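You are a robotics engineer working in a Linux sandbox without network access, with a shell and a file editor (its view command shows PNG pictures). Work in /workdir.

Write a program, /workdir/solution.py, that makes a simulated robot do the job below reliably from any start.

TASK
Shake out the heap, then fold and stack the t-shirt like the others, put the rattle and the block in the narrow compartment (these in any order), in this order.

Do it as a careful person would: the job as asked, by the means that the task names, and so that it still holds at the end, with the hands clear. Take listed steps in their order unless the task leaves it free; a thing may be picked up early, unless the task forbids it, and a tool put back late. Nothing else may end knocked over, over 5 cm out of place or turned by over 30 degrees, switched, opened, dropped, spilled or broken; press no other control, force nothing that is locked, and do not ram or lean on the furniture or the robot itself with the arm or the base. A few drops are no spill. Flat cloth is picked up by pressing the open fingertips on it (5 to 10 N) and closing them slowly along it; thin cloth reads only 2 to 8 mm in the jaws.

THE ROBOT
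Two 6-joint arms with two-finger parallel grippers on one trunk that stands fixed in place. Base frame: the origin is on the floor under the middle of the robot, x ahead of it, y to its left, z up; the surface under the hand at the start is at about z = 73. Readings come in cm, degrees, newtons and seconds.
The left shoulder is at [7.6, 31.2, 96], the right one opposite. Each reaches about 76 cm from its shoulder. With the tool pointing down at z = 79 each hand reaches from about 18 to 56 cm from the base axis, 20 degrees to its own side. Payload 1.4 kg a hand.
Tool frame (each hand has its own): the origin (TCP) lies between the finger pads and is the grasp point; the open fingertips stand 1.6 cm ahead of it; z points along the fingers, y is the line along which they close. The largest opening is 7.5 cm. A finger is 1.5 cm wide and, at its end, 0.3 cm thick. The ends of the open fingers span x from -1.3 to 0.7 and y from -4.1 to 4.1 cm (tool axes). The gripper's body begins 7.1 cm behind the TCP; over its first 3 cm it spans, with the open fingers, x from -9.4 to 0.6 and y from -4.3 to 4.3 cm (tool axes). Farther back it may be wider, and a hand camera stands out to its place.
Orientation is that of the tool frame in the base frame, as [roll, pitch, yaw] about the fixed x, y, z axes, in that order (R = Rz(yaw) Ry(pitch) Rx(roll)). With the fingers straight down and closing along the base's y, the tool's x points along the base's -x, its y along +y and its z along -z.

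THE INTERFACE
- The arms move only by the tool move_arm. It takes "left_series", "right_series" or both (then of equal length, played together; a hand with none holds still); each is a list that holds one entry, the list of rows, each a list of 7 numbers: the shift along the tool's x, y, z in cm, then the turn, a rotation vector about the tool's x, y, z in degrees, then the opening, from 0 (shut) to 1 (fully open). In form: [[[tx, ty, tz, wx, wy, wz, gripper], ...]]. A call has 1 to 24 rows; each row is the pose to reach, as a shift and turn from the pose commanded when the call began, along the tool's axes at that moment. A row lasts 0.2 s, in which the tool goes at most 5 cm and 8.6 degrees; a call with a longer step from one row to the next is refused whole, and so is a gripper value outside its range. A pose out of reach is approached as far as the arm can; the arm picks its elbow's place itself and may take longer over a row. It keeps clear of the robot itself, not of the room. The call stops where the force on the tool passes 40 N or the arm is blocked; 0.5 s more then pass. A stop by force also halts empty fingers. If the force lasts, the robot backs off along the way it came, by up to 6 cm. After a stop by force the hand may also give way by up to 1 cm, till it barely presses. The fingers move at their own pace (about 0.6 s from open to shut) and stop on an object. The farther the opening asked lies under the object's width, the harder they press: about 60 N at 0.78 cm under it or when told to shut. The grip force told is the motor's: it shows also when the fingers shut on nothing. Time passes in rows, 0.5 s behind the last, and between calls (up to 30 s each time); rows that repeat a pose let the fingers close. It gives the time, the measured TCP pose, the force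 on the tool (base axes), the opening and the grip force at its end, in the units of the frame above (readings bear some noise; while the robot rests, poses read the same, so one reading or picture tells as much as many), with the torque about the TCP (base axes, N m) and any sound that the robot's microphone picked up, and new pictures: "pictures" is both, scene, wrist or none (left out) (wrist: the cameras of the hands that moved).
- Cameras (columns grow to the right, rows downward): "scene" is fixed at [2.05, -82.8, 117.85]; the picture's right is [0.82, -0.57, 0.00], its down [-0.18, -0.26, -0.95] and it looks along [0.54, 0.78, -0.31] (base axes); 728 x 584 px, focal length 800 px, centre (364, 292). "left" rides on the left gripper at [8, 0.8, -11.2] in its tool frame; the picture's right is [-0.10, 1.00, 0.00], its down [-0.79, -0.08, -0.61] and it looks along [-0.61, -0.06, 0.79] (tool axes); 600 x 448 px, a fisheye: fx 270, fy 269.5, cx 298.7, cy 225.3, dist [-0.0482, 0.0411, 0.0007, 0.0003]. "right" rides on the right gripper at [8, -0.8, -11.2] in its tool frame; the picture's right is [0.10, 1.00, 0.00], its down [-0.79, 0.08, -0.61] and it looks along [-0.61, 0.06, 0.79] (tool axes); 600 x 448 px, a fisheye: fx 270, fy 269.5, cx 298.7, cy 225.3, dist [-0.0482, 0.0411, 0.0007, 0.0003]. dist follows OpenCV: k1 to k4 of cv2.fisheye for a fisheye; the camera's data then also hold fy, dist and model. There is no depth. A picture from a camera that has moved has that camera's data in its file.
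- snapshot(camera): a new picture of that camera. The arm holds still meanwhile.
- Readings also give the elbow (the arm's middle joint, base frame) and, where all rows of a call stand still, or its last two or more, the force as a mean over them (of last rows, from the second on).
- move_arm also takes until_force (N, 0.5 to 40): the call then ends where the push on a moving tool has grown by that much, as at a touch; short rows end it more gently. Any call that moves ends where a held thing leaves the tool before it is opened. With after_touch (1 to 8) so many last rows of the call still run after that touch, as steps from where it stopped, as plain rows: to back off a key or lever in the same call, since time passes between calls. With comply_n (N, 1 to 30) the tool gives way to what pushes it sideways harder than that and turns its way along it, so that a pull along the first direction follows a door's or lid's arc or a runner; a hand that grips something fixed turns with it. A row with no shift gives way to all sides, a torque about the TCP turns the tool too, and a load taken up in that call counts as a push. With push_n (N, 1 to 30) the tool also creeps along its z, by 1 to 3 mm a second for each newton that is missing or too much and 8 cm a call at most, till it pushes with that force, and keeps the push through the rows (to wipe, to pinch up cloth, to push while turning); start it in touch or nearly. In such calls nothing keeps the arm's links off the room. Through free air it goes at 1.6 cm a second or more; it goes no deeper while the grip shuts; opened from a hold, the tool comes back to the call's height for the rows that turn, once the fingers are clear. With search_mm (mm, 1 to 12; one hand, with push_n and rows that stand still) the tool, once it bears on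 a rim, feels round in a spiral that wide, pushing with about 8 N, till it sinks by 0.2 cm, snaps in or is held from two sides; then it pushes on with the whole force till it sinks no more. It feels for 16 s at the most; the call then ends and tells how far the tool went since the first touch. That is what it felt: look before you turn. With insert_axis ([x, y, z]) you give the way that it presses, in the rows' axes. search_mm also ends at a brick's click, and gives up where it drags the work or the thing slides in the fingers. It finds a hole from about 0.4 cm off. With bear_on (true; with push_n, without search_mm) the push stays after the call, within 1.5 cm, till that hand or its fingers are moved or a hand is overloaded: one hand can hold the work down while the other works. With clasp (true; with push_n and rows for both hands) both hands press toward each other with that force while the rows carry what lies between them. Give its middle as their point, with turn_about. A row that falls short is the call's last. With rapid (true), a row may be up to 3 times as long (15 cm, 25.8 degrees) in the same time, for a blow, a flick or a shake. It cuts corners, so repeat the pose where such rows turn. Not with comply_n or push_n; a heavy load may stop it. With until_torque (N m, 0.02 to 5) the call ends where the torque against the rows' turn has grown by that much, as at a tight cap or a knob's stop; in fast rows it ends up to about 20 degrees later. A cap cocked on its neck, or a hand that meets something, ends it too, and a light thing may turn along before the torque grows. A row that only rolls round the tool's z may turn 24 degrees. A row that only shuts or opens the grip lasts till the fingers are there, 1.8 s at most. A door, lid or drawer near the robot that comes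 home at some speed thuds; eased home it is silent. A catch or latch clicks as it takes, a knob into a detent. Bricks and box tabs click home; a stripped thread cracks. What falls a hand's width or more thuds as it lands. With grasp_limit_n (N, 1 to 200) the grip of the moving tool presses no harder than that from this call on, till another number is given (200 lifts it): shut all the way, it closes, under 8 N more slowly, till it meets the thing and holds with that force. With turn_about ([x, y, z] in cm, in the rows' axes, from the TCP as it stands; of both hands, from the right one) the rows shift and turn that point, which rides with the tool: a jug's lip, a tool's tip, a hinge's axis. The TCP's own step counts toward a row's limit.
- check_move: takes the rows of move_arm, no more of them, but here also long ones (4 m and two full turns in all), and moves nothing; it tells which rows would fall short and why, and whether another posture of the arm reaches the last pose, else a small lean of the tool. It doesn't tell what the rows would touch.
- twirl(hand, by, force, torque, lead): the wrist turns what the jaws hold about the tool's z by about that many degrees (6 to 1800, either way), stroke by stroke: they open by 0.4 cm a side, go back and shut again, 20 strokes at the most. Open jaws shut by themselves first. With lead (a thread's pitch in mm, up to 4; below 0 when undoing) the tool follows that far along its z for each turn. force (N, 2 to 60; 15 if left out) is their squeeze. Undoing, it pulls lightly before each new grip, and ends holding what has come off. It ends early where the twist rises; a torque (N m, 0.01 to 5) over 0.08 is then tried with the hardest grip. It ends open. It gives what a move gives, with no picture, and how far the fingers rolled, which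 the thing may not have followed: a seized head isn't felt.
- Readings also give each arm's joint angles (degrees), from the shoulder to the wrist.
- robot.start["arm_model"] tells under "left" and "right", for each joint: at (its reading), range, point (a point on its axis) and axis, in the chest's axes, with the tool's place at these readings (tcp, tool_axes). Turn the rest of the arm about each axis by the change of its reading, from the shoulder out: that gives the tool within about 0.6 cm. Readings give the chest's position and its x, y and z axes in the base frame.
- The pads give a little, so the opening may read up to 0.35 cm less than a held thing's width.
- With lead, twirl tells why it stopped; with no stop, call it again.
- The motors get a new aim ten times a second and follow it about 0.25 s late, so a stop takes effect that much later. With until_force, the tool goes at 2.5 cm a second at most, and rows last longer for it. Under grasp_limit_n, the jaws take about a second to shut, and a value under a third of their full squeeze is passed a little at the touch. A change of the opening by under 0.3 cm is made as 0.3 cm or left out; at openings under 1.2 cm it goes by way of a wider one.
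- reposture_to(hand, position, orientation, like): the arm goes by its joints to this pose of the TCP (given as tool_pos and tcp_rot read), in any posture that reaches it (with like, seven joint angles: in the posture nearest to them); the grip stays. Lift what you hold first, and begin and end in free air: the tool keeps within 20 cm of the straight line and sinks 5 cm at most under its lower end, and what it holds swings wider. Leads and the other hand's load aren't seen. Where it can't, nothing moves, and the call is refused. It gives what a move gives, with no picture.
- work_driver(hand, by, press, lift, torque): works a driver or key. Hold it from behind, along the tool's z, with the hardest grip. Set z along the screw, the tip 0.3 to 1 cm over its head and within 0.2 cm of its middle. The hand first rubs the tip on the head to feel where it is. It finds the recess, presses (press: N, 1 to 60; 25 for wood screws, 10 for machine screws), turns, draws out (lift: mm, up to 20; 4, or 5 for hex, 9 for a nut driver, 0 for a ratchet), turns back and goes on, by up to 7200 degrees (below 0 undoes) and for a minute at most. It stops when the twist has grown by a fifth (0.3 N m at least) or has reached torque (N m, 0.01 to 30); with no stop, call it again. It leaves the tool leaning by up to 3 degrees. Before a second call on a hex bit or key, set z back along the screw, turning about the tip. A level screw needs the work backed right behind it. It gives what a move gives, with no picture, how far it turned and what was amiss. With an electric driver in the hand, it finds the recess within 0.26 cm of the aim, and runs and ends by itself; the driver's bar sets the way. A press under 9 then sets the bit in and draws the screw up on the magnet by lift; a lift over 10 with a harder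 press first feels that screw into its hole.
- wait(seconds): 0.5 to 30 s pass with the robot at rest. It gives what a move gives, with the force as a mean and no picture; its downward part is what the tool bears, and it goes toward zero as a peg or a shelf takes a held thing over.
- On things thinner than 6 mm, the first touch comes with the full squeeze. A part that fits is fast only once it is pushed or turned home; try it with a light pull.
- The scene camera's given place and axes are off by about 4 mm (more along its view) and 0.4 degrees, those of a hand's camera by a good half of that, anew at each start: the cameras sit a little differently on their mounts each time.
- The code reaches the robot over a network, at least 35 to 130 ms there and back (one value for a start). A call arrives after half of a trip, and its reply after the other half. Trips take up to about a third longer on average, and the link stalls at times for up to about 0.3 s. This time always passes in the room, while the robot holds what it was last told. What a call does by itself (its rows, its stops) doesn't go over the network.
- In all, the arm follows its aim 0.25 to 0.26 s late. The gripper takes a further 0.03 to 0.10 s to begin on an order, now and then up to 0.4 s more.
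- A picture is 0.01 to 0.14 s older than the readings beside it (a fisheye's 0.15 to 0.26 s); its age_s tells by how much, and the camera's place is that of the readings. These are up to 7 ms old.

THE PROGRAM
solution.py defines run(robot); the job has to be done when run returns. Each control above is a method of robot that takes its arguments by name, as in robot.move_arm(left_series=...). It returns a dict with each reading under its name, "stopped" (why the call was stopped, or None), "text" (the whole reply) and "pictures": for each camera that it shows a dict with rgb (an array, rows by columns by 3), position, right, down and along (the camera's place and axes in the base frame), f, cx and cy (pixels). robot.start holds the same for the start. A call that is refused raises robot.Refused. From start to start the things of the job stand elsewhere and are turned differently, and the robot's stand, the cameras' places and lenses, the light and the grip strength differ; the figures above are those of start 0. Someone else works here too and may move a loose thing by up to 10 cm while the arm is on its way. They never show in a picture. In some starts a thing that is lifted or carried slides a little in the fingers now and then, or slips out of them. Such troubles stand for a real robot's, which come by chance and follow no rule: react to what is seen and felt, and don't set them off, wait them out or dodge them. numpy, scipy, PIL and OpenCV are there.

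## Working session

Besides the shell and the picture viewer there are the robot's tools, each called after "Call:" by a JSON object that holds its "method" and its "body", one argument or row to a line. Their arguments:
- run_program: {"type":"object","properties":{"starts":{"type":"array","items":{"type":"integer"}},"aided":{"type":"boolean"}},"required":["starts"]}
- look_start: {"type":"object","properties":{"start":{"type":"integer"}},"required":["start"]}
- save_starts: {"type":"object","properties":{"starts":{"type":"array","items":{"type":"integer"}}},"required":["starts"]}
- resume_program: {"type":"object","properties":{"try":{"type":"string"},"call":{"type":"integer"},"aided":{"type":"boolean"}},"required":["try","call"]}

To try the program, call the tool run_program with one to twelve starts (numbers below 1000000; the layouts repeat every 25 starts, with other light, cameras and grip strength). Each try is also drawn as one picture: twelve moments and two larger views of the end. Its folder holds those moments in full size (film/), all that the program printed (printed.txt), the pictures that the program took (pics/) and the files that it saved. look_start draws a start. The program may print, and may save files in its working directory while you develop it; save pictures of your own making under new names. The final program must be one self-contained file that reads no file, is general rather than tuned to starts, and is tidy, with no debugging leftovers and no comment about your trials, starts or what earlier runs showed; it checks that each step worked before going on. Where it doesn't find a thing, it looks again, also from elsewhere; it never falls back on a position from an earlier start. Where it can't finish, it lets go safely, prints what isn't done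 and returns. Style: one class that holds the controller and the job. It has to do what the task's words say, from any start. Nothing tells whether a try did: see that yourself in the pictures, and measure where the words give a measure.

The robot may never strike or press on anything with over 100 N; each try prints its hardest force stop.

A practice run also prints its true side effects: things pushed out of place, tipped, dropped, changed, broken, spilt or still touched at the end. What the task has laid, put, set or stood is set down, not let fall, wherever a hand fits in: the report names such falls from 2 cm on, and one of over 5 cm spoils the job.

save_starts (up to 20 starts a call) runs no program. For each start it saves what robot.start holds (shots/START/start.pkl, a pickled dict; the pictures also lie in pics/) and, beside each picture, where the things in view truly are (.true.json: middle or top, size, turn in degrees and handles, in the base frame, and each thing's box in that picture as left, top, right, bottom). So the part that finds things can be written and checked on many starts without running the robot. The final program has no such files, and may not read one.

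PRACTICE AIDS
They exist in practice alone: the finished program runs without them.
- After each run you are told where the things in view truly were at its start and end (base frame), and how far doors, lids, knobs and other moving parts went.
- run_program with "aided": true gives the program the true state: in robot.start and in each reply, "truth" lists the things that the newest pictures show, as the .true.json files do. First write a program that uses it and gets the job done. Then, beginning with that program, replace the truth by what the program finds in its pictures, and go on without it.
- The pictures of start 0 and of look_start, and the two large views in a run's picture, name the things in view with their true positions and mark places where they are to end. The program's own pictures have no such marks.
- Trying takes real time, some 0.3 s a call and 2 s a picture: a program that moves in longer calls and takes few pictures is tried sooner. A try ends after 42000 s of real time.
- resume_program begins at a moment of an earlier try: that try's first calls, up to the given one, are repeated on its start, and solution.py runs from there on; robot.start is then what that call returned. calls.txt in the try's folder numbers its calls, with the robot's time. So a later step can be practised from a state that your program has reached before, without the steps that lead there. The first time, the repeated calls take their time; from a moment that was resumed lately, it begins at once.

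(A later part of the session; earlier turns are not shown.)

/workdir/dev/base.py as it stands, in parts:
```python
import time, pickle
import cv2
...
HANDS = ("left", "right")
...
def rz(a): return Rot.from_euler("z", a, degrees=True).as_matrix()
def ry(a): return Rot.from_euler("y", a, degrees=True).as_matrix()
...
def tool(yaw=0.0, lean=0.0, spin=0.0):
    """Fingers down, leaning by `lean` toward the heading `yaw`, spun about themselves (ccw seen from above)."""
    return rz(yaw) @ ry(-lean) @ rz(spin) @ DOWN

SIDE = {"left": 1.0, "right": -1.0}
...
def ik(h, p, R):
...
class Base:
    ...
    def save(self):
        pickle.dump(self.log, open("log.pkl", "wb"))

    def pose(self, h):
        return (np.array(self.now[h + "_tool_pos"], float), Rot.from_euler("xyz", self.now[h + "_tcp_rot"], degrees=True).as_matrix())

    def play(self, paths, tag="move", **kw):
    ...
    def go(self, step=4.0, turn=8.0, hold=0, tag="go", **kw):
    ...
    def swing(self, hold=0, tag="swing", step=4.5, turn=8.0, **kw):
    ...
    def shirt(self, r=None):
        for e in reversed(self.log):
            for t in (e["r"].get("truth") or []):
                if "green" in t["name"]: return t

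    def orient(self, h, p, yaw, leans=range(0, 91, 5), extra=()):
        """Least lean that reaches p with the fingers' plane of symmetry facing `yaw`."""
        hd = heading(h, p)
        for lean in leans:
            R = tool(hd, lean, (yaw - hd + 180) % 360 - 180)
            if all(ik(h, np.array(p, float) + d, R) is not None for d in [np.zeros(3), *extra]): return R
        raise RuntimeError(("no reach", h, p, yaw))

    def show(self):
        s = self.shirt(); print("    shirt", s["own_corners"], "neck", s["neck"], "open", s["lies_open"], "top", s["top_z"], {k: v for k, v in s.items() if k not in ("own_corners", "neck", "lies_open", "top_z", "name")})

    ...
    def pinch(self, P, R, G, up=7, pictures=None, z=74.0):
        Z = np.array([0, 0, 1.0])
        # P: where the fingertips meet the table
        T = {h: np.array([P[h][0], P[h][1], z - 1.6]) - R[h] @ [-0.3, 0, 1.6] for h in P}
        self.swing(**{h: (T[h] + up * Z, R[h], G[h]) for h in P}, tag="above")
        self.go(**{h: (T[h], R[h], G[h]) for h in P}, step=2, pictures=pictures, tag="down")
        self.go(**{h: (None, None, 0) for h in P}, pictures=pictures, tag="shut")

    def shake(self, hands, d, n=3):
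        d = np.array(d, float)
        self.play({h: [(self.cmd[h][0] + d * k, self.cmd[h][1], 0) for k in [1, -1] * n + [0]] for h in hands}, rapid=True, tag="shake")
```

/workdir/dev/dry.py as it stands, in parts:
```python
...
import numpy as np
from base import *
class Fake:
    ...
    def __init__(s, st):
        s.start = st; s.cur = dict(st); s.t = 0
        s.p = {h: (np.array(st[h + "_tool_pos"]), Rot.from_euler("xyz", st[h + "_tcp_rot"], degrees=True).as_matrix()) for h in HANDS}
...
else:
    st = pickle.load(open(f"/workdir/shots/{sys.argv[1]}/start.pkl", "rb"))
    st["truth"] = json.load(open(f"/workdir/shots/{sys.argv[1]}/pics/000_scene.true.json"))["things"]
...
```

View /tmp/v.png

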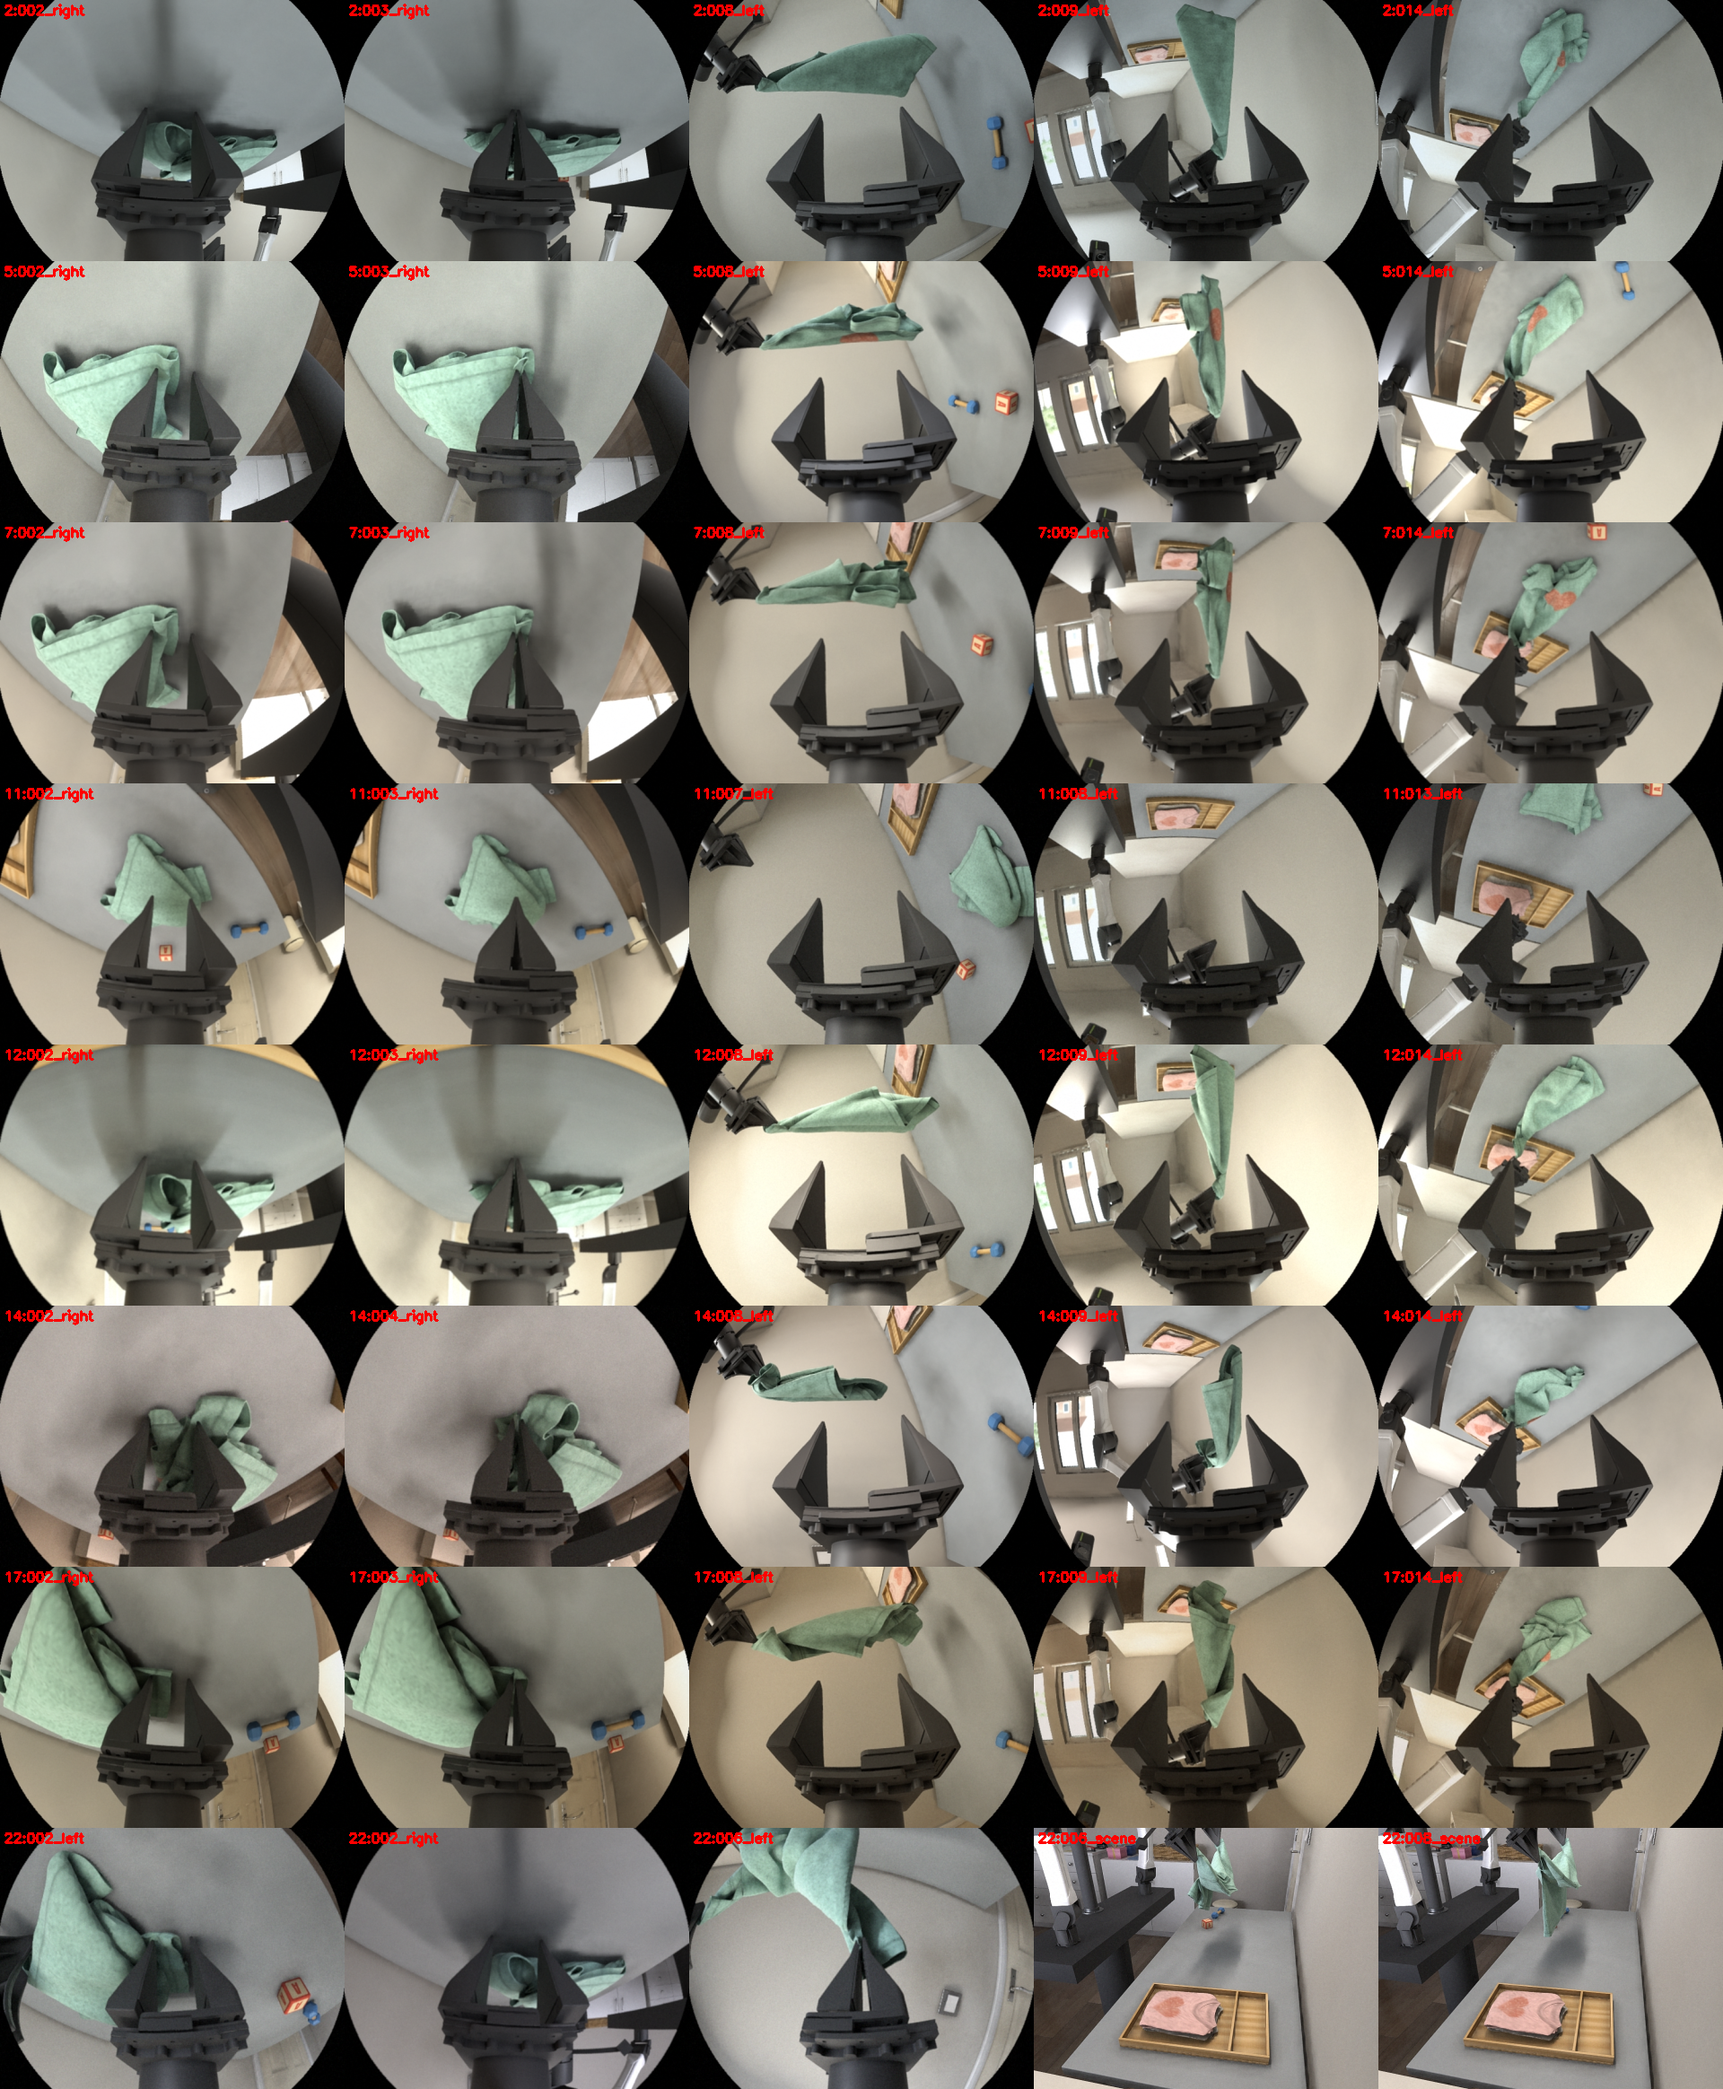

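```bash
cd /workdir/dev && python3 - <<'EOF'
s=open('base.py').read()
s=s.replace('import time, pickle','''import time, pickle, os, builtins, traceback
def print(*a, **k):
    if os.environ.get("DRY"): return builtins.print(*a, **k)
    with open("dbg.txt", "a") as f: builtins.print(*a, file=f, **k)
START = int(os.environ.get("DRY") or (os.getcwd().split("start") + ["0"])[1].split("_")[0].split("/")[0])''')
s+='''
    def glide(self, ways, step=4.0, turn=8.0, hold=0, tag="glide", **kw):
        """ways: list of {hand: (p, R, g)}"""
        last = {h: self.cmd[h] for h in ways[0]}; paths = {h: [] for h in ways[0]}
        for way in ways:
            n = 1; seg = {}
            for h, (p, R, g) in way.items():
                p0, R0 = last[h]; p = np.array(p, float); w = Rot.from_matrix(R @ R0.T).as_rotvec()
                n = max(n, int(np.ceil(np.linalg.norm(p - p0) / step)), int(np.ceil(np.degrees(np.linalg.norm(w)) / turn)))
                seg[h] = (p0, R0, p, w, g); last[h] = (p, R)
            for h, (p0, R0, p, w, g) in seg.items():
                paths[h] += [(p0 + (p - p0) * t, Rot.from_rotvec(w * t).as_matrix() @ R0, g) for t in np.arange(1, n + 1) / n]
        return self.play({h: P + P[-1:] * hold for h, P in paths.items()}, tag=tag, **kw)

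    def pair(self, c, z, w, phi, yaws, g=0, least=0):
        out = {}
        for h in HANDS:
            p = np.array([c[0], c[1], z]) + rz(phi) @ [0, SIDE[h] * w / 2, 0]
            out[h] = (p, self.orient(h, p, yaws[h] + phi, leans=range(least, 91, 2), extra=[[0, 0, 2.0]]), g)
        return out

    def gap(self): return np.linalg.norm(self.pose("left")[0] - self.pose("right")[0])

    def view(self, c, pictures="wrist"):
        goals = {}
        for h in HANDS:
            eye = np.array([24, SIDE[h] * 19 + c[1] * .5, 123.0])
            for dz in range(0, -20, -2):
                e = eye + [0, 0, dz]; d = np.array([c[0], c[1], 73]) - e
                R = tool(np.degrees(np.arctan2(d[1], d[0])), np.degrees(np.arctan2(np.hypot(d[0], d[1]), -d[2])), 0) @ ry(10)
                p = e - R @ [8, 0, -11.2]
                if ik(h, p, R) is not None: break
            goals[h] = (p, R, 1.0)
        self.swing(**goals, hold=1, pictures=pictures, tag="view"); self.show()

Z = np.array([0, 0, 1.0]); X = [8 * Z, -2 * Z]
def ang(v): return np.degrees(np.arctan2(v[1], v[0]))
def unit(v): return np.array(v) / np.linalg.norm(v)
def flat(v): return np.array([v[0], v[1], 0.0])
def run(robot):
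    b = Base(robot)
    try: job(b)
    except Exception: print(traceback.format_exc()); builtins.print("EXC", traceback.format_exc()[-200:])
    finally: b.save()
'''
open('base.py','w').write(s)
s=open('dry.py').read()
s=s.replace("from base import *","os.environ['DRY']=os.environ.get('DRY',sys.argv[1])\nfrom base import *").replace('shots/{sys.argv[1]}','shots/{int(sys.argv[1])%25}')
open('dry.py','w').write(s)
EOF
cat > e4.py <<'EOF'

def open_by_cuffs(b, y0, x0, away):
    s = b.shirt(); c = flat(s["centre"]); nk = np.array(s["neck"])
    a = ang(nk - c) + 23
    s3 = c + rz(a) @ [-7.2, 6.8, 75]; s2 = c + rz(a) @ [4.0, -9.3, 75]
    b.pinch(dict(left=s3, right=s2), dict(left=b.orient("left", s3, a + 40, extra=X), right=tool(a + 85, 30)), dict(left=.45, right=.6))
    Y = dict(left=10, right=60)
    b.glide([b.pair([x0, y0], 95, 26, 0, Y), b.pair([x0, y0], 110, 36, 0, Y)])
    for w in (40, 43, 46):
        b.glide([b.pair([x0, y0], 110, w, 0, Y)]); print("gap", w, b.gap())
        if b.gap() < w - 1.2: break
    w = b.gap()
    b.glide([b.pair([x0, y0], 110, w - .5, 0, Y)])
    b.shake(HANDS, [4, 0, 0], n=2)
    k = 1 if away else -1
    b.glide([b.pair([x0 - k * 17, y0], 104, w, 0, Y)], hold=2, pictures="scene"); b.show()
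    b.glide([b.pair([x0 - k * 12, y0], 93, w, 0, Y), b.pair([x0 + k * 4, y0], 78, w, 0, Y), b.pair([x0 + k * 10, y0], 75.6, w, 0, Y)], step=3, pictures="scene")
    b.go(**{h: (None, None, .5) for h in HANDS})
    b.glide([b.pair([x0 + k * 10, y0], 78, w + 7, 0, Y, .5), b.pair([x0 + k * 10, y0], 86, w + 9, 0, Y, .5)])
    b.view([x0, y0], "both")

def open_by_hem(b, y0, x0, style):
    C = np.array(b.shirt()["own_corners"]); L, R_ = (C[0], C[1]) if C[0][1] > C[1][1] else (C[1], C[0])
    e = unit(flat(L - R_)); n = np.array([e[1], -e[0], 0]); phi = ang(n)
    inn = n * np.sign(n @ (np.array(b.shirt()["centre"]) - L))
    Y = {h: -SIDE[h] * (75, 0, 45)[style] for h in HANDS}
    d = ((1.8, 1.0), (1.0, 1.8), (1.3, 1.3))[style]
    P = dict(left=L - e * d[0] + inn * d[1] + 2 * Z, right=R_ + e * d[0] + inn * d[1] + 2 * Z)
    b.pinch(P, {h: b.orient(h, P[h], Y[h] + phi, extra=X, leans=range(10, 60, 2)) for h in HANDS}, dict(left=.45, right=.45), pictures="wrist")
    b.glide([b.pair((P["left"] + P["right"]) / 2 + inn * 6, 90, 22, phi / 2, Y), b.pair([x0 + 2, y0], 114, 24, 0, Y)])
    b.shake(HANDS, [4, 0, 0], n=2)
    b.glide([b.pair([x0 + 17, y0], 113, 27.5, 0, Y)], hold=2, pictures="both"); b.show(); print("gap", b.gap())
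    w = b.gap()
    b.glide([b.pair([x0 + 12, y0], 102, w, 0, Y), b.pair([x0 - 10, y0], 80, w, 0, Y), b.pair([x0 - 17, y0], 75.6, w, 0, Y)], step=3, pictures="scene")
    b.go(**{h: (None, None, .5) for h in HANDS})
    b.glide([b.pair([x0 - 18, y0], 78, w + 6, 0, Y, .5), b.pair([x0 - 16, y0], 88, w + 8, 0, Y, .5)])
    b.view([x0, y0], "both")

def job(b):
    v = START // 25
    y0, x0 = {2: (-9, 43), 22: (-5, 47), 12: (7, 46)}[START % 25]
    open_by_cuffs(b, y0, x0, v % 2)
    open_by_hem(b, y0, x0, v % 3)
EOF
cat base.py e4.py > ../solution.py
for s in 2 27 52 77 102 127 22 47 72 12 37 62; do python3 dry.py $s 2>&1| grep -E "IK|Error" -A1; echo $s; done
```

```text
   IK fails left [0, 2] of 5
   !! arm_model {'left': {'at': [33.78, 20.81, 0.0, 83.71, 75.42, 90.38, 33.82], 'range': [[-148.0, 173.0], [-88.0, 118.0], [0.0, 0.0], [2.0, 175.0], [-88.0, 88.0], [2.0, 178.0], [-118.0, 118.0]], 'point': [[6.0, 30.0, -4.09], [7.66, 28.89, 0.0], [7.66, 28.89, 0.0], [15.46, 23.67, 24.68], [36.42, 9.65, 24.34], [39.71, 7.45, 16.95], [36.44, 9.66, 13.41]], 'axis': [[0.0, 0.0, -1.0], [0.5561, 0.8311, 0.0], [0.0, 0.0, 0.0], [0.5561, 0.8311, 0.0], [0.5561, 0.8311, 0.0], [0.8311, -0.5561, 0.0011], [-0.0047, -0.0049, 1.0]], 'slides': [False, False, False, False, False, False, False], 'tcp': [32.11, 9.72, 0.29], 'tool_axes': [[-1.0, -0.0006, -0.0047], [-0.0006, 1.0, 0.0049], [0.0047, 0.0049, -1.0]]}, 'right': {'at': [13.94, 10.42, 0.0, 96.93, 72.37, 89.65, 14.05], 'range': [[-148.0, 173.0], [-88.0, 118.0], [0.0, 0.0], [2.0, 175.0], [-88.0, 88.0], [2.0, 178.0], [-118.0, 118.0]], 'point': [[6.0, -30.0, -4.09], [7.94, -29.52, 0.0], [7.94, -29.52, 0.0], [12.58, -28.36, 25.96], [37.01, -22.3, 24.38], [40.88, -21.34, 17.0], [37.06, -22.27, 13.45]], 'axis': [[0.0, 0.0, 1.0], [-0.241, 0.9705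, 0.0], [0.0, 0.0, 0.0], [-0.241, 0.9705, 0.0], [-0.241, 0.9705, 0.0], [-0.9705, -0.241, -0.0048], [0.0032, 0.0071, -1.0]], 'slides': [False, False, False, False, False, False, False], 'tcp': [32.7, -22.17, 0.34], 'tool_axes': [[-1.0, 0.0018, -0.0032], [0.0018, 1.0, 0.0071], [0.0032, 0.0071, -1.0]]}}
2
   IK fails left [0, 2] of 5
   !! arm_model {'left': {'at': [33.78, 20.81, 0.0, 83.71, 75.42, 90.38, 33.82], 'range': [[-148.0, 173.0], [-88.0, 118.0], [0.0, 0.0], [2.0, 175.0], [-88.0, 88.0], [2.0, 178.0], [-118.0, 118.0]], 'point': [[6.0, 30.0, -4.09], [7.66, 28.89, 0.0], [7.66, 28.89, 0.0], [15.46, 23.67, 24.68], [36.42, 9.65, 24.34], [39.71, 7.45, 16.95], [36.44, 9.66, 13.41]], 'axis': [[0.0, 0.0, -1.0], [0.5561, 0.8311, 0.0], [0.0, 0.0, 0.0], [0.5561, 0.8311, 0.0], [0.5561, 0.8311, 0.0], [0.8311, -0.5561, 0.0011], [-0.0047, -0.0049, 1.0]], 'slides': [False, False, False, False, False, False, False], 'tcp': [32.11, 9.72, 0.29], 'tool_axes': [[-1.0, -0.0006, -0.0047], [-0.0006, 1.0, 0.0049], [0.0047, 0.0049, -1.0]]}, 'right': {'at': [13.94, 10.42, 0.0, 96.93, 72.37, 89.65, 14.05], 'range': [[-148.0, 173.0], [-88.0, 118.0], [0.0, 0.0], [2.0, 175.0], [-88.0, 88.0], [2.0, 178.0], [-118.0, 118.0]], 'point': [[6.0, -30.0, -4.09], [7.94, -29.52, 0.0], [7.94, -29.52, 0.0], [12.58, -28.36, 25.96], [37.01, -22.3, 24.38], [40.88, -21.34, 17.0], [37.06, -22.27, 13.45]], 'axis': [[0.0, 0.0, 1.0], [-0.241, 0.9705, 0.0], [0.0, 0.0, 0.0], [-0.241, 0.9705, 0.0], [-0.241, 0.9705, 0.0], [-0.9705, -0.241, -0.0048], [0.0032, 0.0071, -1.0]], 'slides': [False, False, False, False, False, False, False], 'tcp': [32.7, -22.17, 0.34], 'tool_axes': [[-1.0, 0.0018, -0.0032], [0.0018, 1.0, 0.0071], [0.0032, 0.0071, -1.0]]}}
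27
52
   IK fails left [0, 2] of 5
   !! arm_model {'left': {'at': [33.78, 20.81, 0.0, 83.71, 75.42, 90.38, 33.82], 'range': [[-148.0, 173.0], [-88.0, 118.0], [0.0, 0.0], [2.0, 175.0], [-88.0, 88.0], [2.0, 178.0], [-118.0, 118.0]], 'point': [[6.0, 30.0, -4.09], [7.66, 28.89, 0.0], [7.66, 28.89, 0.0], [15.46, 23.67, 24.68], [36.42, 9.65, 24.34], [39.71, 7.45, 16.95], [36.44, 9.66, 13.41]], 'axis': [[0.0, 0.0, -1.0], [0.5561, 0.8311, 0.0], [0.0, 0.0, 0.0], [0.5561, 0.8311, 0.0], [0.5561, 0.8311, 0.0], [0.8311, -0.5561, 0.0011], [-0.0047, -0.0049, 1.0]], 'slides': [False, False, False, False, False, False, False], 'tcp': [32.11, 9.72, 0.29], 'tool_axes': [[-1.0, -0.0006, -0.0047], [-0.0006, 1.0, 0.0049], [0.0047, 0.0049, -1.0]]}, 'right': {'at': [13.94, 10.42, 0.0, 96.93, 72.37, 89.65, 14.05], 'range': [[-148.0, 173.0], [-88.0, 118.0], [0.0, 0.0], [2.0, 175.0], [-88.0, 88.0], [2.0, 178.0], [-118.0, 118.0]], 'point': [[6.0, -30.0, -4.09], [7.94, -29.52, 0.0], [7.94, -29.52, 0.0], [12.58, -28.36, 25.96], [37.01, -22.3, 24.38], [40.88, -21.34, 17.0], [37.06, -22.27, 13.45]], 'axis': [[0.0, 0.0, 1.0], [-0.241, 0.9705, 0.0], [0.0, 0.0, 0.0], [-0.241, 0.9705, 0.0], [-0.241, 0.9705, 0.0], [-0.9705, -0.241, -0.0048], [0.0032, 0.0071, -1.0]], 'slides': [False, False, False, False, False, False, False], 'tcp': [32.7, -22.17, 0.34], 'tool_axes': [[-1.0, 0.0018, -0.0032], [0.0018, 1.0, 0.0071], [0.0032, 0.0071, -1.0]]}}
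77
   IK fails left [0, 2] of 5
   !! arm_model {'left': {'at': [33.78, 20.81, 0.0, 83.71, 75.42, 90.38, 33.82], 'range': [[-148.0, 173.0], [-88.0, 118.0], [0.0, 0.0], [2.0, 175.0], [-88.0, 88.0], [2.0, 178.0], [-118.0, 118.0]], 'point': [[6.0, 30.0, -4.09], [7.66, 28.89, 0.0], [7.66, 28.89, 0.0], [15.46, 23.67, 24.68], [36.42, 9.65, 24.34], [39.71, 7.45, 16.95], [36.44, 9.66, 13.41]], 'axis': [[0.0, 0.0, -1.0], [0.5561, 0.8311, 0.0], [0.0, 0.0, 0.0], [0.5561, 0.8311, 0.0], [0.5561, 0.8311, 0.0], [0.8311, -0.5561, 0.0011], [-0.0047, -0.0049, 1.0]], 'slides': [False, False, False, False, False, False, False], 'tcp': [32.11, 9.72, 0.29], 'tool_axes': [[-1.0, -0.0006, -0.0047], [-0.0006, 1.0, 0.0049], [0.0047, 0.0049, -1.0]]}, 'right': {'at': [13.94, 10.42, 0.0, 96.93, 72.37, 89.65, 14.05], 'range': [[-148.0, 173.0], [-88.0, 118.0], [0.0, 0.0], [2.0, 175.0], [-88.0, 88.0], [2.0, 178.0], [-118.0, 118.0]], 'point': [[6.0, -30.0, -4.09], [7.94, -29.52, 0.0], [7.94, -29.52, 0.0], [12.58, -28.36, 25.96], [37.01, -22.3, 24.38], [40.88, -21.34, 17.0], [37.06, -22.27, 13.45]], 'axis': [[0.0, 0.0, 1.0], [-0.241, 0.9705, 0.0], [0.0, 0.0, 0.0], [-0.241, 0.9705, 0.0], [-0.241, 0.9705, 0.0], [-0.9705, -0.241, -0.0048], [0.0032, 0.0071, -1.0]], 'slides': [False, False, False, False, False, False, False], 'tcp': [32.7, -22.17, 0.34], 'tool_axes': [[-1.0, 0.0018, -0.0032], [0.0018, 1.0, 0.0071], [0.0032, 0.0071, -1.0]]}}
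102
127
   IK fails left [0, 2] of 5
   !! arm_model {'left': {'at': [25.06, 6.25, 0.0, 88.28, 85.49, 89.77, 25.15], 'range': [[-148.0, 173.0], [-88.0, 118.0], [0.0, 0.0], [2.0, 175.0], [-88.0, 88.0], [2.0, 178.0], [-118.0, 118.0]], 'point': [[6.0, 30.0, -4.09], [7.81, 29.15, 0.0], [7.81, 29.15, 0.0], [10.41, 27.93, 26.24], [32.97, 17.39, 30.29], [36.55, 15.72, 22.89], [32.96, 17.38, 19.36]], 'axis': [[0.0, 0.0, -1.0], [0.4235, 0.9059, 0.0], [0.0, 0.0, 0.0], [0.4235, 0.9059, 0.0], [0.4235, 0.9059, 0.0], [0.9059, -0.4235, -0.0002], [0.0019, 0.0035, 1.0]], 'slides': [False, False, False, False, False, False, False], 'tcp': [28.54, 17.33, 6.27], 'tool_axes': [[-1.0, -0.0016, 0.0019], [-0.0016, 1.0, -0.0035], [-0.0019, -0.0035, -1.0]]}, 'right': {'at': [29.12, 12.68, 0.0, 84.77, 82.51, 89.59, 28.92], 'range': [[-148.0, 173.0], [-88.0, 118.0], [0.0, 0.0], [2.0, 175.0], [-88.0, 88.0], [2.0, 178.0], [-118.0, 118.0]], 'point': [[6.0, -30.0, -4.09], [7.75, -29.02, 0.0], [7.75, -29.02, 0.0], [12.81, -26.2, 25.76], [34.71, -14.0, 28.53], [38.17, -12.08, 21.13], [34.71, -13.98, 17.6]], 'axis': [[0.0, 0.0, 1.0], [-0.4866, 0.8736, 0.0], [0.0, 0.0, 0.0], [-0.4866, 0.8736, 0.0], [-0.4866, 0.8736, 0.0], [-0.8736, -0.4866, -0.0006], [-0.003, 0.0066, -1.0]], 'slides': [False, False, False, False, False, False, False], 'tcp': [30.27, -13.91, 4.51], 'tool_axes': [[-1.0, -0.0036, 0.0029], [-0.0035, 1.0, 0.0066], [-0.003, 0.0066, -1.0]]}}
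--
   IK fails left [0, 2] of 5
   IK fails right [0, 2] of 5
   !! arm_model {'left': {'at': [25.06, 6.25, 0.0, 88.28, 85.49, 89.77, 25.15], 'range': [[-148.0, 173.0], [-88.0, 118.0], [0.0, 0.0], [2.0, 175.0], [-88.0, 88.0], [2.0, 178.0], [-118.0, 118.0]], 'point': [[6.0, 30.0, -4.09], [7.81, 29.15, 0.0], [7.81, 29.15, 0.0], [10.41, 27.93, 26.24], [32.97, 17.39, 30.29], [36.55, 15.72, 22.89], [32.96, 17.38, 19.36]], 'axis': [[0.0, 0.0, -1.0], [0.4235, 0.9059, 0.0], [0.0, 0.0, 0.0], [0.4235, 0.9059, 0.0], [0.4235, 0.9059, 0.0], [0.9059, -0.4235, -0.0002], [0.0019, 0.0035, 1.0]], 'slides': [False, False, False, False, False, False, False], 'tcp': [28.54, 17.33, 6.27], 'tool_axes': [[-1.0, -0.0016, 0.0019], [-0.0016, 1.0, -0.0035], [-0.0019, -0.0035, -1.0]]}, 'right': {'at': [29.12, 12.68, 0.0, 84.77, 82.51, 89.59, 28.92], 'range': [[-148.0, 173.0], [-88.0, 118.0], [0.0, 0.0], [2.0, 175.0], [-88.0, 88.0], [2.0, 178.0], [-118.0, 118.0]], 'point': [[6.0, -30.0, -4.09], [7.75, -29.02, 0.0], [7.75, -29.02, 0.0], [12.81, -26.2, 25.76], [34.71, -14.0, 28.53], [38.17, -12.08, 21.13], [34.71, -13.98, 17.6]], 'axis': [[0.0, 0.0, 1.0], [-0.4866, 0.8736, 0.0], [0.0, 0.0, 0.0], [-0.4866, 0.8736, 0.0], [-0.4866, 0.8736, 0.0], [-0.8736, -0.4866, -0.0006], [-0.003, 0.0066, -1.0]], 'slides': [False, False, False, False, False, False, False], 'tcp': [30.27, -13.91, 4.51], 'tool_axes': [[-1.0, -0.0036, 0.0029], [-0.0035, 1.0, 0.0066], [-0.003, 0.0066, -1.0]]}}
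22
   IK fails left [0, 2] of 5
   !! arm_model {'left': {'at': [25.06, 6.25, 0.0, 88.28, 85.49, 89.77, 25.15], 'range': [[-148.0, 173.0], [-88.0, 118.0], [0.0, 0.0], [2.0, 175.0], [-88.0, 88.0], [2.0, 178.0], [-118.0, 118.0]], 'point': [[6.0, 30.0, -4.09], [7.81, 29.15, 0.0], [7.81, 29.15, 0.0], [10.41, 27.93, 26.24], [32.97, 17.39, 30.29], [36.55, 15.72, 22.89], [32.96, 17.38, 19.36]], 'axis': [[0.0, 0.0, -1.0], [0.4235, 0.9059, 0.0], [0.0, 0.0, 0.0], [0.4235, 0.9059, 0.0], [0.4235, 0.9059, 0.0], [0.9059, -0.4235, -0.0002], [0.0019, 0.0035, 1.0]], 'slides': [False, False, False, False, False, False, False], 'tcp': [28.54, 17.33, 6.27], 'tool_axes': [[-1.0, -0.0016, 0.0019], [-0.0016, 1.0, -0.0035], [-0.0019, -0.0035, -1.0]]}, 'right': {'at': [29.12, 12.68, 0.0, 84.77, 82.51, 89.59, 28.92], 'range': [[-148.0, 173.0], [-88.0, 118.0], [0.0, 0.0], [2.0, 175.0], [-88.0, 88.0], [2.0, 178.0], [-118.0, 118.0]], 'point': [[6.0, -30.0, -4.09], [7.75, -29.02, 0.0], [7.75, -29.02, 0.0], [12.81, -26.2, 25.76], [34.71, -14.0, 28.53], [38.17, -12.08, 21.13], [34.71, -13.98, 17.6]], 'axis': [[0.0, 0.0, 1.0], [-0.4866, 0.8736, 0.0], [0.0, 0.0, 0.0], [-0.4866, 0.8736, 0.0], [-0.4866, 0.8736, 0.0], [-0.8736, -0.4866, -0.0006], [-0.003, 0.0066, -1.0]], 'slides': [False, False, False, False, False, False, False], 'tcp': [30.27, -13.91, 4.51], 'tool_axes': [[-1.0, -0.0036, 0.0029], [-0.0035, 1.0, 0.0066], [-0.003, 0.0066, -1.0]]}}
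--
   IK fails left [0, 2] of 5
   IK fails right [0, 2] of 5
   !! arm_model {'left': {'at': [25.06, 6.25, 0.0, 88.28, 85.49, 89.77, 25.15], 'range': [[-148.0, 173.0], [-88.0, 118.0], [0.0, 0.0], [2.0, 175.0], [-88.0, 88.0], [2.0, 178.0], [-118.0, 118.0]], 'point': [[6.0, 30.0, -4.09], [7.81, 29.15, 0.0], [7.81, 29.15, 0.0], [10.41, 27.93, 26.24], [32.97, 17.39, 30.29], [36.55, 15.72, 22.89], [32.96, 17.38, 19.36]], 'axis': [[0.0, 0.0, -1.0], [0.4235, 0.9059, 0.0], [0.0, 0.0, 0.0], [0.4235, 0.9059, 0.0], [0.4235, 0.9059, 0.0], [0.9059, -0.4235, -0.0002], [0.0019, 0.0035, 1.0]], 'slides': [False, False, False, False, False, False, False], 'tcp': [28.54, 17.33, 6.27], 'tool_axes': [[-1.0, -0.0016, 0.0019], [-0.0016, 1.0, -0.0035], [-0.0019, -0.0035, -1.0]]}, 'right': {'at': [29.12, 12.68, 0.0, 84.77, 82.51, 89.59, 28.92], 'range': [[-148.0, 173.0], [-88.0, 118.0], [0.0, 0.0], [2.0, 175.0], [-88.0, 88.0], [2.0, 178.0], [-118.0, 118.0]], 'point': [[6.0, -30.0, -4.09], [7.75, -29.02, 0.0], [7.75, -29.02, 0.0], [12.81, -26.2, 25.76], [34.71, -14.0, 28.53], [38.17, -12.08, 21.13], [34.71, -13.98, 17.6]], 'axis': [[0.0, 0.0, 1.0], [-0.4866, 0.8736, 0.0], [0.0, 0.0, 0.0], [-0.4866, 0.8736, 0.0], [-0.4866, 0.8736, 0.0], [-0.8736, -0.4866, -0.0006], [-0.003, 0.0066, -1.0]], 'slides': [False, False, False, False, False, False, False], 'tcp': [30.27, -13.91, 4.51], 'tool_axes': [[-1.0, -0.0036, 0.0029], [-0.0035, 1.0, 0.0066], [-0.003, 0.0066, -1.0]]}}
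47
   IK fails left [0, 2] of 5
   !! arm_model {'left': {'at': [25.06, 6.25, 0.0, 88.28, 85.49, 89.77, 25.15], 'range': [[-148.0, 173.0], [-88.0, 118.0], [0.0, 0.0], [2.0, 175.0], [-88.0, 88.0], [2.0, 178.0], [-118.0, 118.0]], 'point': [[6.0, 30.0, -4.09], [7.81, 29.15, 0.0], [7.81, 29.15, 0.0], [10.41, 27.93, 26.24], [32.97, 17.39, 30.29], [36.55, 15.72, 22.89], [32.96, 17.38, 19.36]], 'axis': [[0.0, 0.0, -1.0], [0.4235, 0.9059, 0.0], [0.0, 0.0, 0.0], [0.4235, 0.9059, 0.0], [0.4235, 0.9059, 0.0], [0.9059, -0.4235, -0.0002], [0.0019, 0.0035, 1.0]], 'slides': [False, False, False, False, False, False, False], 'tcp': [28.54, 17.33, 6.27], 'tool_axes': [[-1.0, -0.0016, 0.0019], [-0.0016, 1.0, -0.0035], [-0.0019, -0.0035, -1.0]]}, 'right': {'at': [29.12, 12.68, 0.0, 84.77, 82.51, 89.59, 28.92], 'range': [[-148.0, 173.0], [-88.0, 118.0], [0.0, 0.0], [2.0, 175.0], [-88.0, 88.0], [2.0, 178.0], [-118.0, 118.0]], 'point': [[6.0, -30.0, -4.09], [7.75, -29.02, 0.0], [7.75, -29.02, 0.0], [12.81, -26.2, 25.76], [34.71, -14.0, 28.53], [38.17, -12.08, 21.13], [34.71, -13.98, 17.6]], 'axis': [[0.0, 0.0, 1.0], [-0.4866, 0.8736, 0.0], [0.0, 0.0, 0.0], [-0.4866, 0.8736, 0.0], [-0.4866, 0.8736, 0.0], [-0.8736, -0.4866, -0.0006], [-0.003, 0.0066, -1.0]], 'slides': [False, False, False, False, False, False, False], 'tcp': [30.27, -13.91, 4.51], 'tool_axes': [[-1.0, -0.0036, 0.0029], [-0.0035, 1.0, 0.0066], [-0.003, 0.0066, -1.0]]}}
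--
   IK fails left [0, 2] of 5
   IK fails right [0, 2] of 5
   !! arm_model {'left': {'at': [25.06, 6.25, 0.0, 88.28, 85.49, 89.77, 25.15], 'range': [[-148.0, 173.0], [-88.0, 118.0], [0.0, 0.0], [2.0, 175.0], [-88.0, 88.0], [2.0, 178.0], [-118.0, 118.0]], 'point': [[6.0, 30.0, -4.09], [7.81, 29.15, 0.0], [7.81, 29.15, 0.0], [10.41, 27.93, 26.24], [32.97, 17.39, 30.29], [36.55, 15.72, 22.89], [32.96, 17.38, 19.36]], 'axis': [[0.0, 0.0, -1.0], [0.4235, 0.9059, 0.0], [0.0, 0.0, 0.0], [0.4235, 0.9059, 0.0], [0.4235, 0.9059, 0.0], [0.9059, -0.4235, -0.0002], [0.0019, 0.0035, 1.0]], 'slides': [False, False, False, False, False, False, False], 'tcp': [28.54, 17.33, 6.27], 'tool_axes': [[-1.0, -0.0016, 0.0019], [-0.0016, 1.0, -0.0035], [-0.0019, -0.0035, -1.0]]}, 'right': {'at': [29.12, 12.68, 0.0, 84.77, 82.51, 89.59, 28.92], 'range': [[-148.0, 173.0], [-88.0, 118.0], [0.0, 0.0], [2.0, 175.0], [-88.0, 88.0], [2.0, 178.0], [-118.0, 118.0]], 'point': [[6.0, -30.0, -4.09], [7.75, -29.02, 0.0], [7.75, -29.02, 0.0], [12.81, -26.2, 25.76], [34.71, -14.0, 28.53], [38.17, -12.08, 21.13], [34.71, -13.98, 17.6]], 'axis': [[0.0, 0.0, 1.0], [-0.4866, 0.8736, 0.0], [0.0, 0.0, 0.0], [-0.4866, 0.8736, 0.0], [-0.4866, 0.8736, 0.0], [-0.8736, -0.4866, -0.0006], [-0.003, 0.0066, -1.0]], 'slides': [False, False, False, False, False, False, False], 'tcp': [30.27, -13.91, 4.51], 'tool_axes': [[-1.0, -0.0036, 0.0029], [-0.0035, 1.0, 0.0066], [-0.003, 0.0066, -1.0]]}}
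72
   IK fails right [0, 2] of 5
   !! arm_model {'left': {'at': [-41.7, 4.22, 0.0, 104.1, 71.14, 91.16, -41.33], 'range': [[-148.0, 173.0], [-88.0, 118.0], [0.0, 0.0], [2.0, 175.0], [-88.0, 88.0], [2.0, 178.0], [-118.0, 118.0]], 'point': [[6.0, 30.0, -4.09], [7.49, 31.33, 0.0], [7.49, 31.33, 0.0], [8.95, 32.62, 26.33], [27.72, 49.35, 24.32], [30.72, 52.03, 16.96], [27.75, 49.47, 13.39]], 'axis': [[0.0, 0.0, -1.0], [-0.6653, 0.7466, 0.0], [0.0, 0.0, 0.0], [-0.6653, 0.7466, 0.0], [-0.6653, 0.7466, 0.0], [0.7466, 0.6652, 0.0094], [0.0065, -0.0214, 0.9998]], 'slides': [False, False, False, False, False, False, False], 'tcp': [23.26, 49.72, 0.32], 'tool_axes': [[-1.0, -0.0067, 0.0063], [-0.0066, 0.9998, 0.0214], [-0.0065, 0.0214, -0.9998]]}, 'right': {'at': [41.36, 11.43, 0.0, 87.8, 80.35, 90.19, 41.3], 'range': [[-148.0, 173.0], [-88.0, 118.0], [0.0, 0.0], [2.0, 175.0], [-88.0, 88.0], [2.0, 178.0], [-118.0, 118.0]], 'point': [[6.0, -30.0, -4.09], [7.5, -28.68, 0.0], [7.5, -28.68, 0.0], [11.43, -25.22, 25.88], [30.3, -8.61, 27.87], [33.31, -5.96, 20.5], [30.37, -8.56, 16.94]], 'axis': [[0.0, 0.0, 1.0], [-0.6608, 0.7506, 0.0], [0.0, 0.0, 0.0], [-0.6608, 0.7506, 0.0], [-0.6608, 0.7506, 0.0], [-0.7506, -0.6607, -0.0074], [0.0078, 0.0024, -1.0]], 'slides': [False, False, False, False, False, False, False], 'tcp': [26.07, -8.54, 3.81], 'tool_axes': [[-1.0, -0.0011, -0.0078], [-0.0011, 1.0, 0.0023], [0.0078, 0.0024, -1.0]]}}
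12
   IK fails left [0, 2] of 5
   IK fails right [0, 2] of 5
   !! arm_model {'left': {'at': [-41.7, 4.22, 0.0, 104.1, 71.14, 91.16, -41.33], 'range': [[-148.0, 173.0], [-88.0, 118.0], [0.0, 0.0], [2.0, 175.0], [-88.0, 88.0], [2.0, 178.0], [-118.0, 118.0]], 'point': [[6.0, 30.0, -4.09], [7.49, 31.33, 0.0], [7.49, 31.33, 0.0], [8.95, 32.62, 26.33], [27.72, 49.35, 24.32], [30.72, 52.03, 16.96], [27.75, 49.47, 13.39]], 'axis': [[0.0, 0.0, -1.0], [-0.6653, 0.7466, 0.0], [0.0, 0.0, 0.0], [-0.6653, 0.7466, 0.0], [-0.6653, 0.7466, 0.0], [0.7466, 0.6652, 0.0094], [0.0065, -0.0214, 0.9998]], 'slides': [False, False, False, False, False, False, False], 'tcp': [23.26, 49.72, 0.32], 'tool_axes': [[-1.0, -0.0067, 0.0063], [-0.0066, 0.9998, 0.0214], [-0.0065, 0.0214, -0.9998]]}, 'right': {'at': [41.36, 11.43, 0.0, 87.8, 80.35, 90.19, 41.3], 'range': [[-148.0, 173.0], [-88.0, 118.0], [0.0, 0.0], [2.0, 175.0], [-88.0, 88.0], [2.0, 178.0], [-118.0, 118.0]], 'point': [[6.0, -30.0, -4.09], [7.5, -28.68, 0.0], [7.5, -28.68, 0.0], [11.43, -25.22, 25.88], [30.3, -8.61, 27.87], [33.31, -5.96, 20.5], [30.37, -8.56, 16.94]], 'axis': [[0.0, 0.0, 1.0], [-0.6608, 0.7506, 0.0], [0.0, 0.0, 0.0], [-0.6608, 0.7506, 0.0], [-0.6608, 0.7506, 0.0], [-0.7506, -0.6607, -0.0074], [0.0078, 0.0024, -1.0]], 'slides': [False, False, False, False, False, False, False], 'tcp': [26.07, -8.54, 3.81], 'tool_axes': [[-1.0, -0.0011, -0.0078], [-0.0011, 1.0, 0.0023], [0.0078, 0.0024, -1.0]]}}
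37
   IK fails left [0, 2] of 5
   IK fails right [0, 2] of 5
   !! arm_model {'left': {'at': [-41.7, 4.22, 0.0, 104.1, 71.14, 91.16, -41.33], 'range': [[-148.0, 173.0], [-88.0, 118.0], [0.0, 0.0], [2.0, 175.0], [-88.0, 88.0], [2.0, 178.0], [-118.0, 118.0]], 'point': [[6.0, 30.0, -4.09], [7.49, 31.33, 0.0], [7.49, 31.33, 0.0], [8.95, 32.62, 26.33], [27.72, 49.35, 24.32], [30.72, 52.03, 16.96], [27.75, 49.47, 13.39]], 'axis': [[0.0, 0.0, -1.0], [-0.6653, 0.7466, 0.0], [0.0, 0.0, 0.0], [-0.6653, 0.7466, 0.0], [-0.6653, 0.7466, 0.0], [0.7466, 0.6652, 0.0094], [0.0065, -0.0214, 0.9998]], 'slides': [False, False, False, False, False, False, False], 'tcp': [23.26, 49.72, 0.32], 'tool_axes': [[-1.0, -0.0067, 0.0063], [-0.0066, 0.9998, 0.0214], [-0.0065, 0.0214, -0.9998]]}, 'right': {'at': [41.36, 11.43, 0.0, 87.8, 80.35, 90.19, 41.3], 'range': [[-148.0, 173.0], [-88.0, 118.0], [0.0, 0.0], [2.0, 175.0], [-88.0, 88.0], [2.0, 178.0], [-118.0, 118.0]], 'point': [[6.0, -30.0, -4.09], [7.5, -28.68, 0.0], [7.5, -28.68, 0.0], [11.43, -25.22, 25.88], [30.3, -8.61, 27.87], [33.31, -5.96, 20.5], [30.37, -8.56, 16.94]], 'axis': [[0.0, 0.0, 1.0], [-0.6608, 0.7506, 0.0], [0.0, 0.0, 0.0], [-0.6608, 0.7506, 0.0], [-0.6608, 0.7506, 0.0], [-0.7506, -0.6607, -0.0074], [0.0078, 0.0024, -1.0]], 'slides': [False, False, False, False, False, False, False], 'tcp': [26.07, -8.54, 3.81], 'tool_axes': [[-1.0, -0.0011, -0.0078], [-0.0011, 1.0, 0.0023], [0.0078, 0.0024, -1.0]]}}
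62
```

```bash
cd /workdir/dev && sed -i 's/s.cur = dict(st); s.t = 0/s.cur = dict(st); s.cur.pop("arm_model", 0); s.t = 0/' dry.py && sed -i 's/extra=\[\[0, 0, 2.0\]\]), g)/extra=[[0, 0, 2.0]] + ([[4.0, 0, 0], [-4.0, 0, 0]] if z > 105 else [])), g)/' base.py && cat base.py e4.py > ../solution.py
for s in 2 27 52 77 102 127 22 47 72 12 37 62; do echo $s $(python3 dry.py $s 2>&1| grep -E "IK|Error" | cut -c1-150); done
```

```text
2
27
52
77
102
127
22
47
72
12
37
62
```

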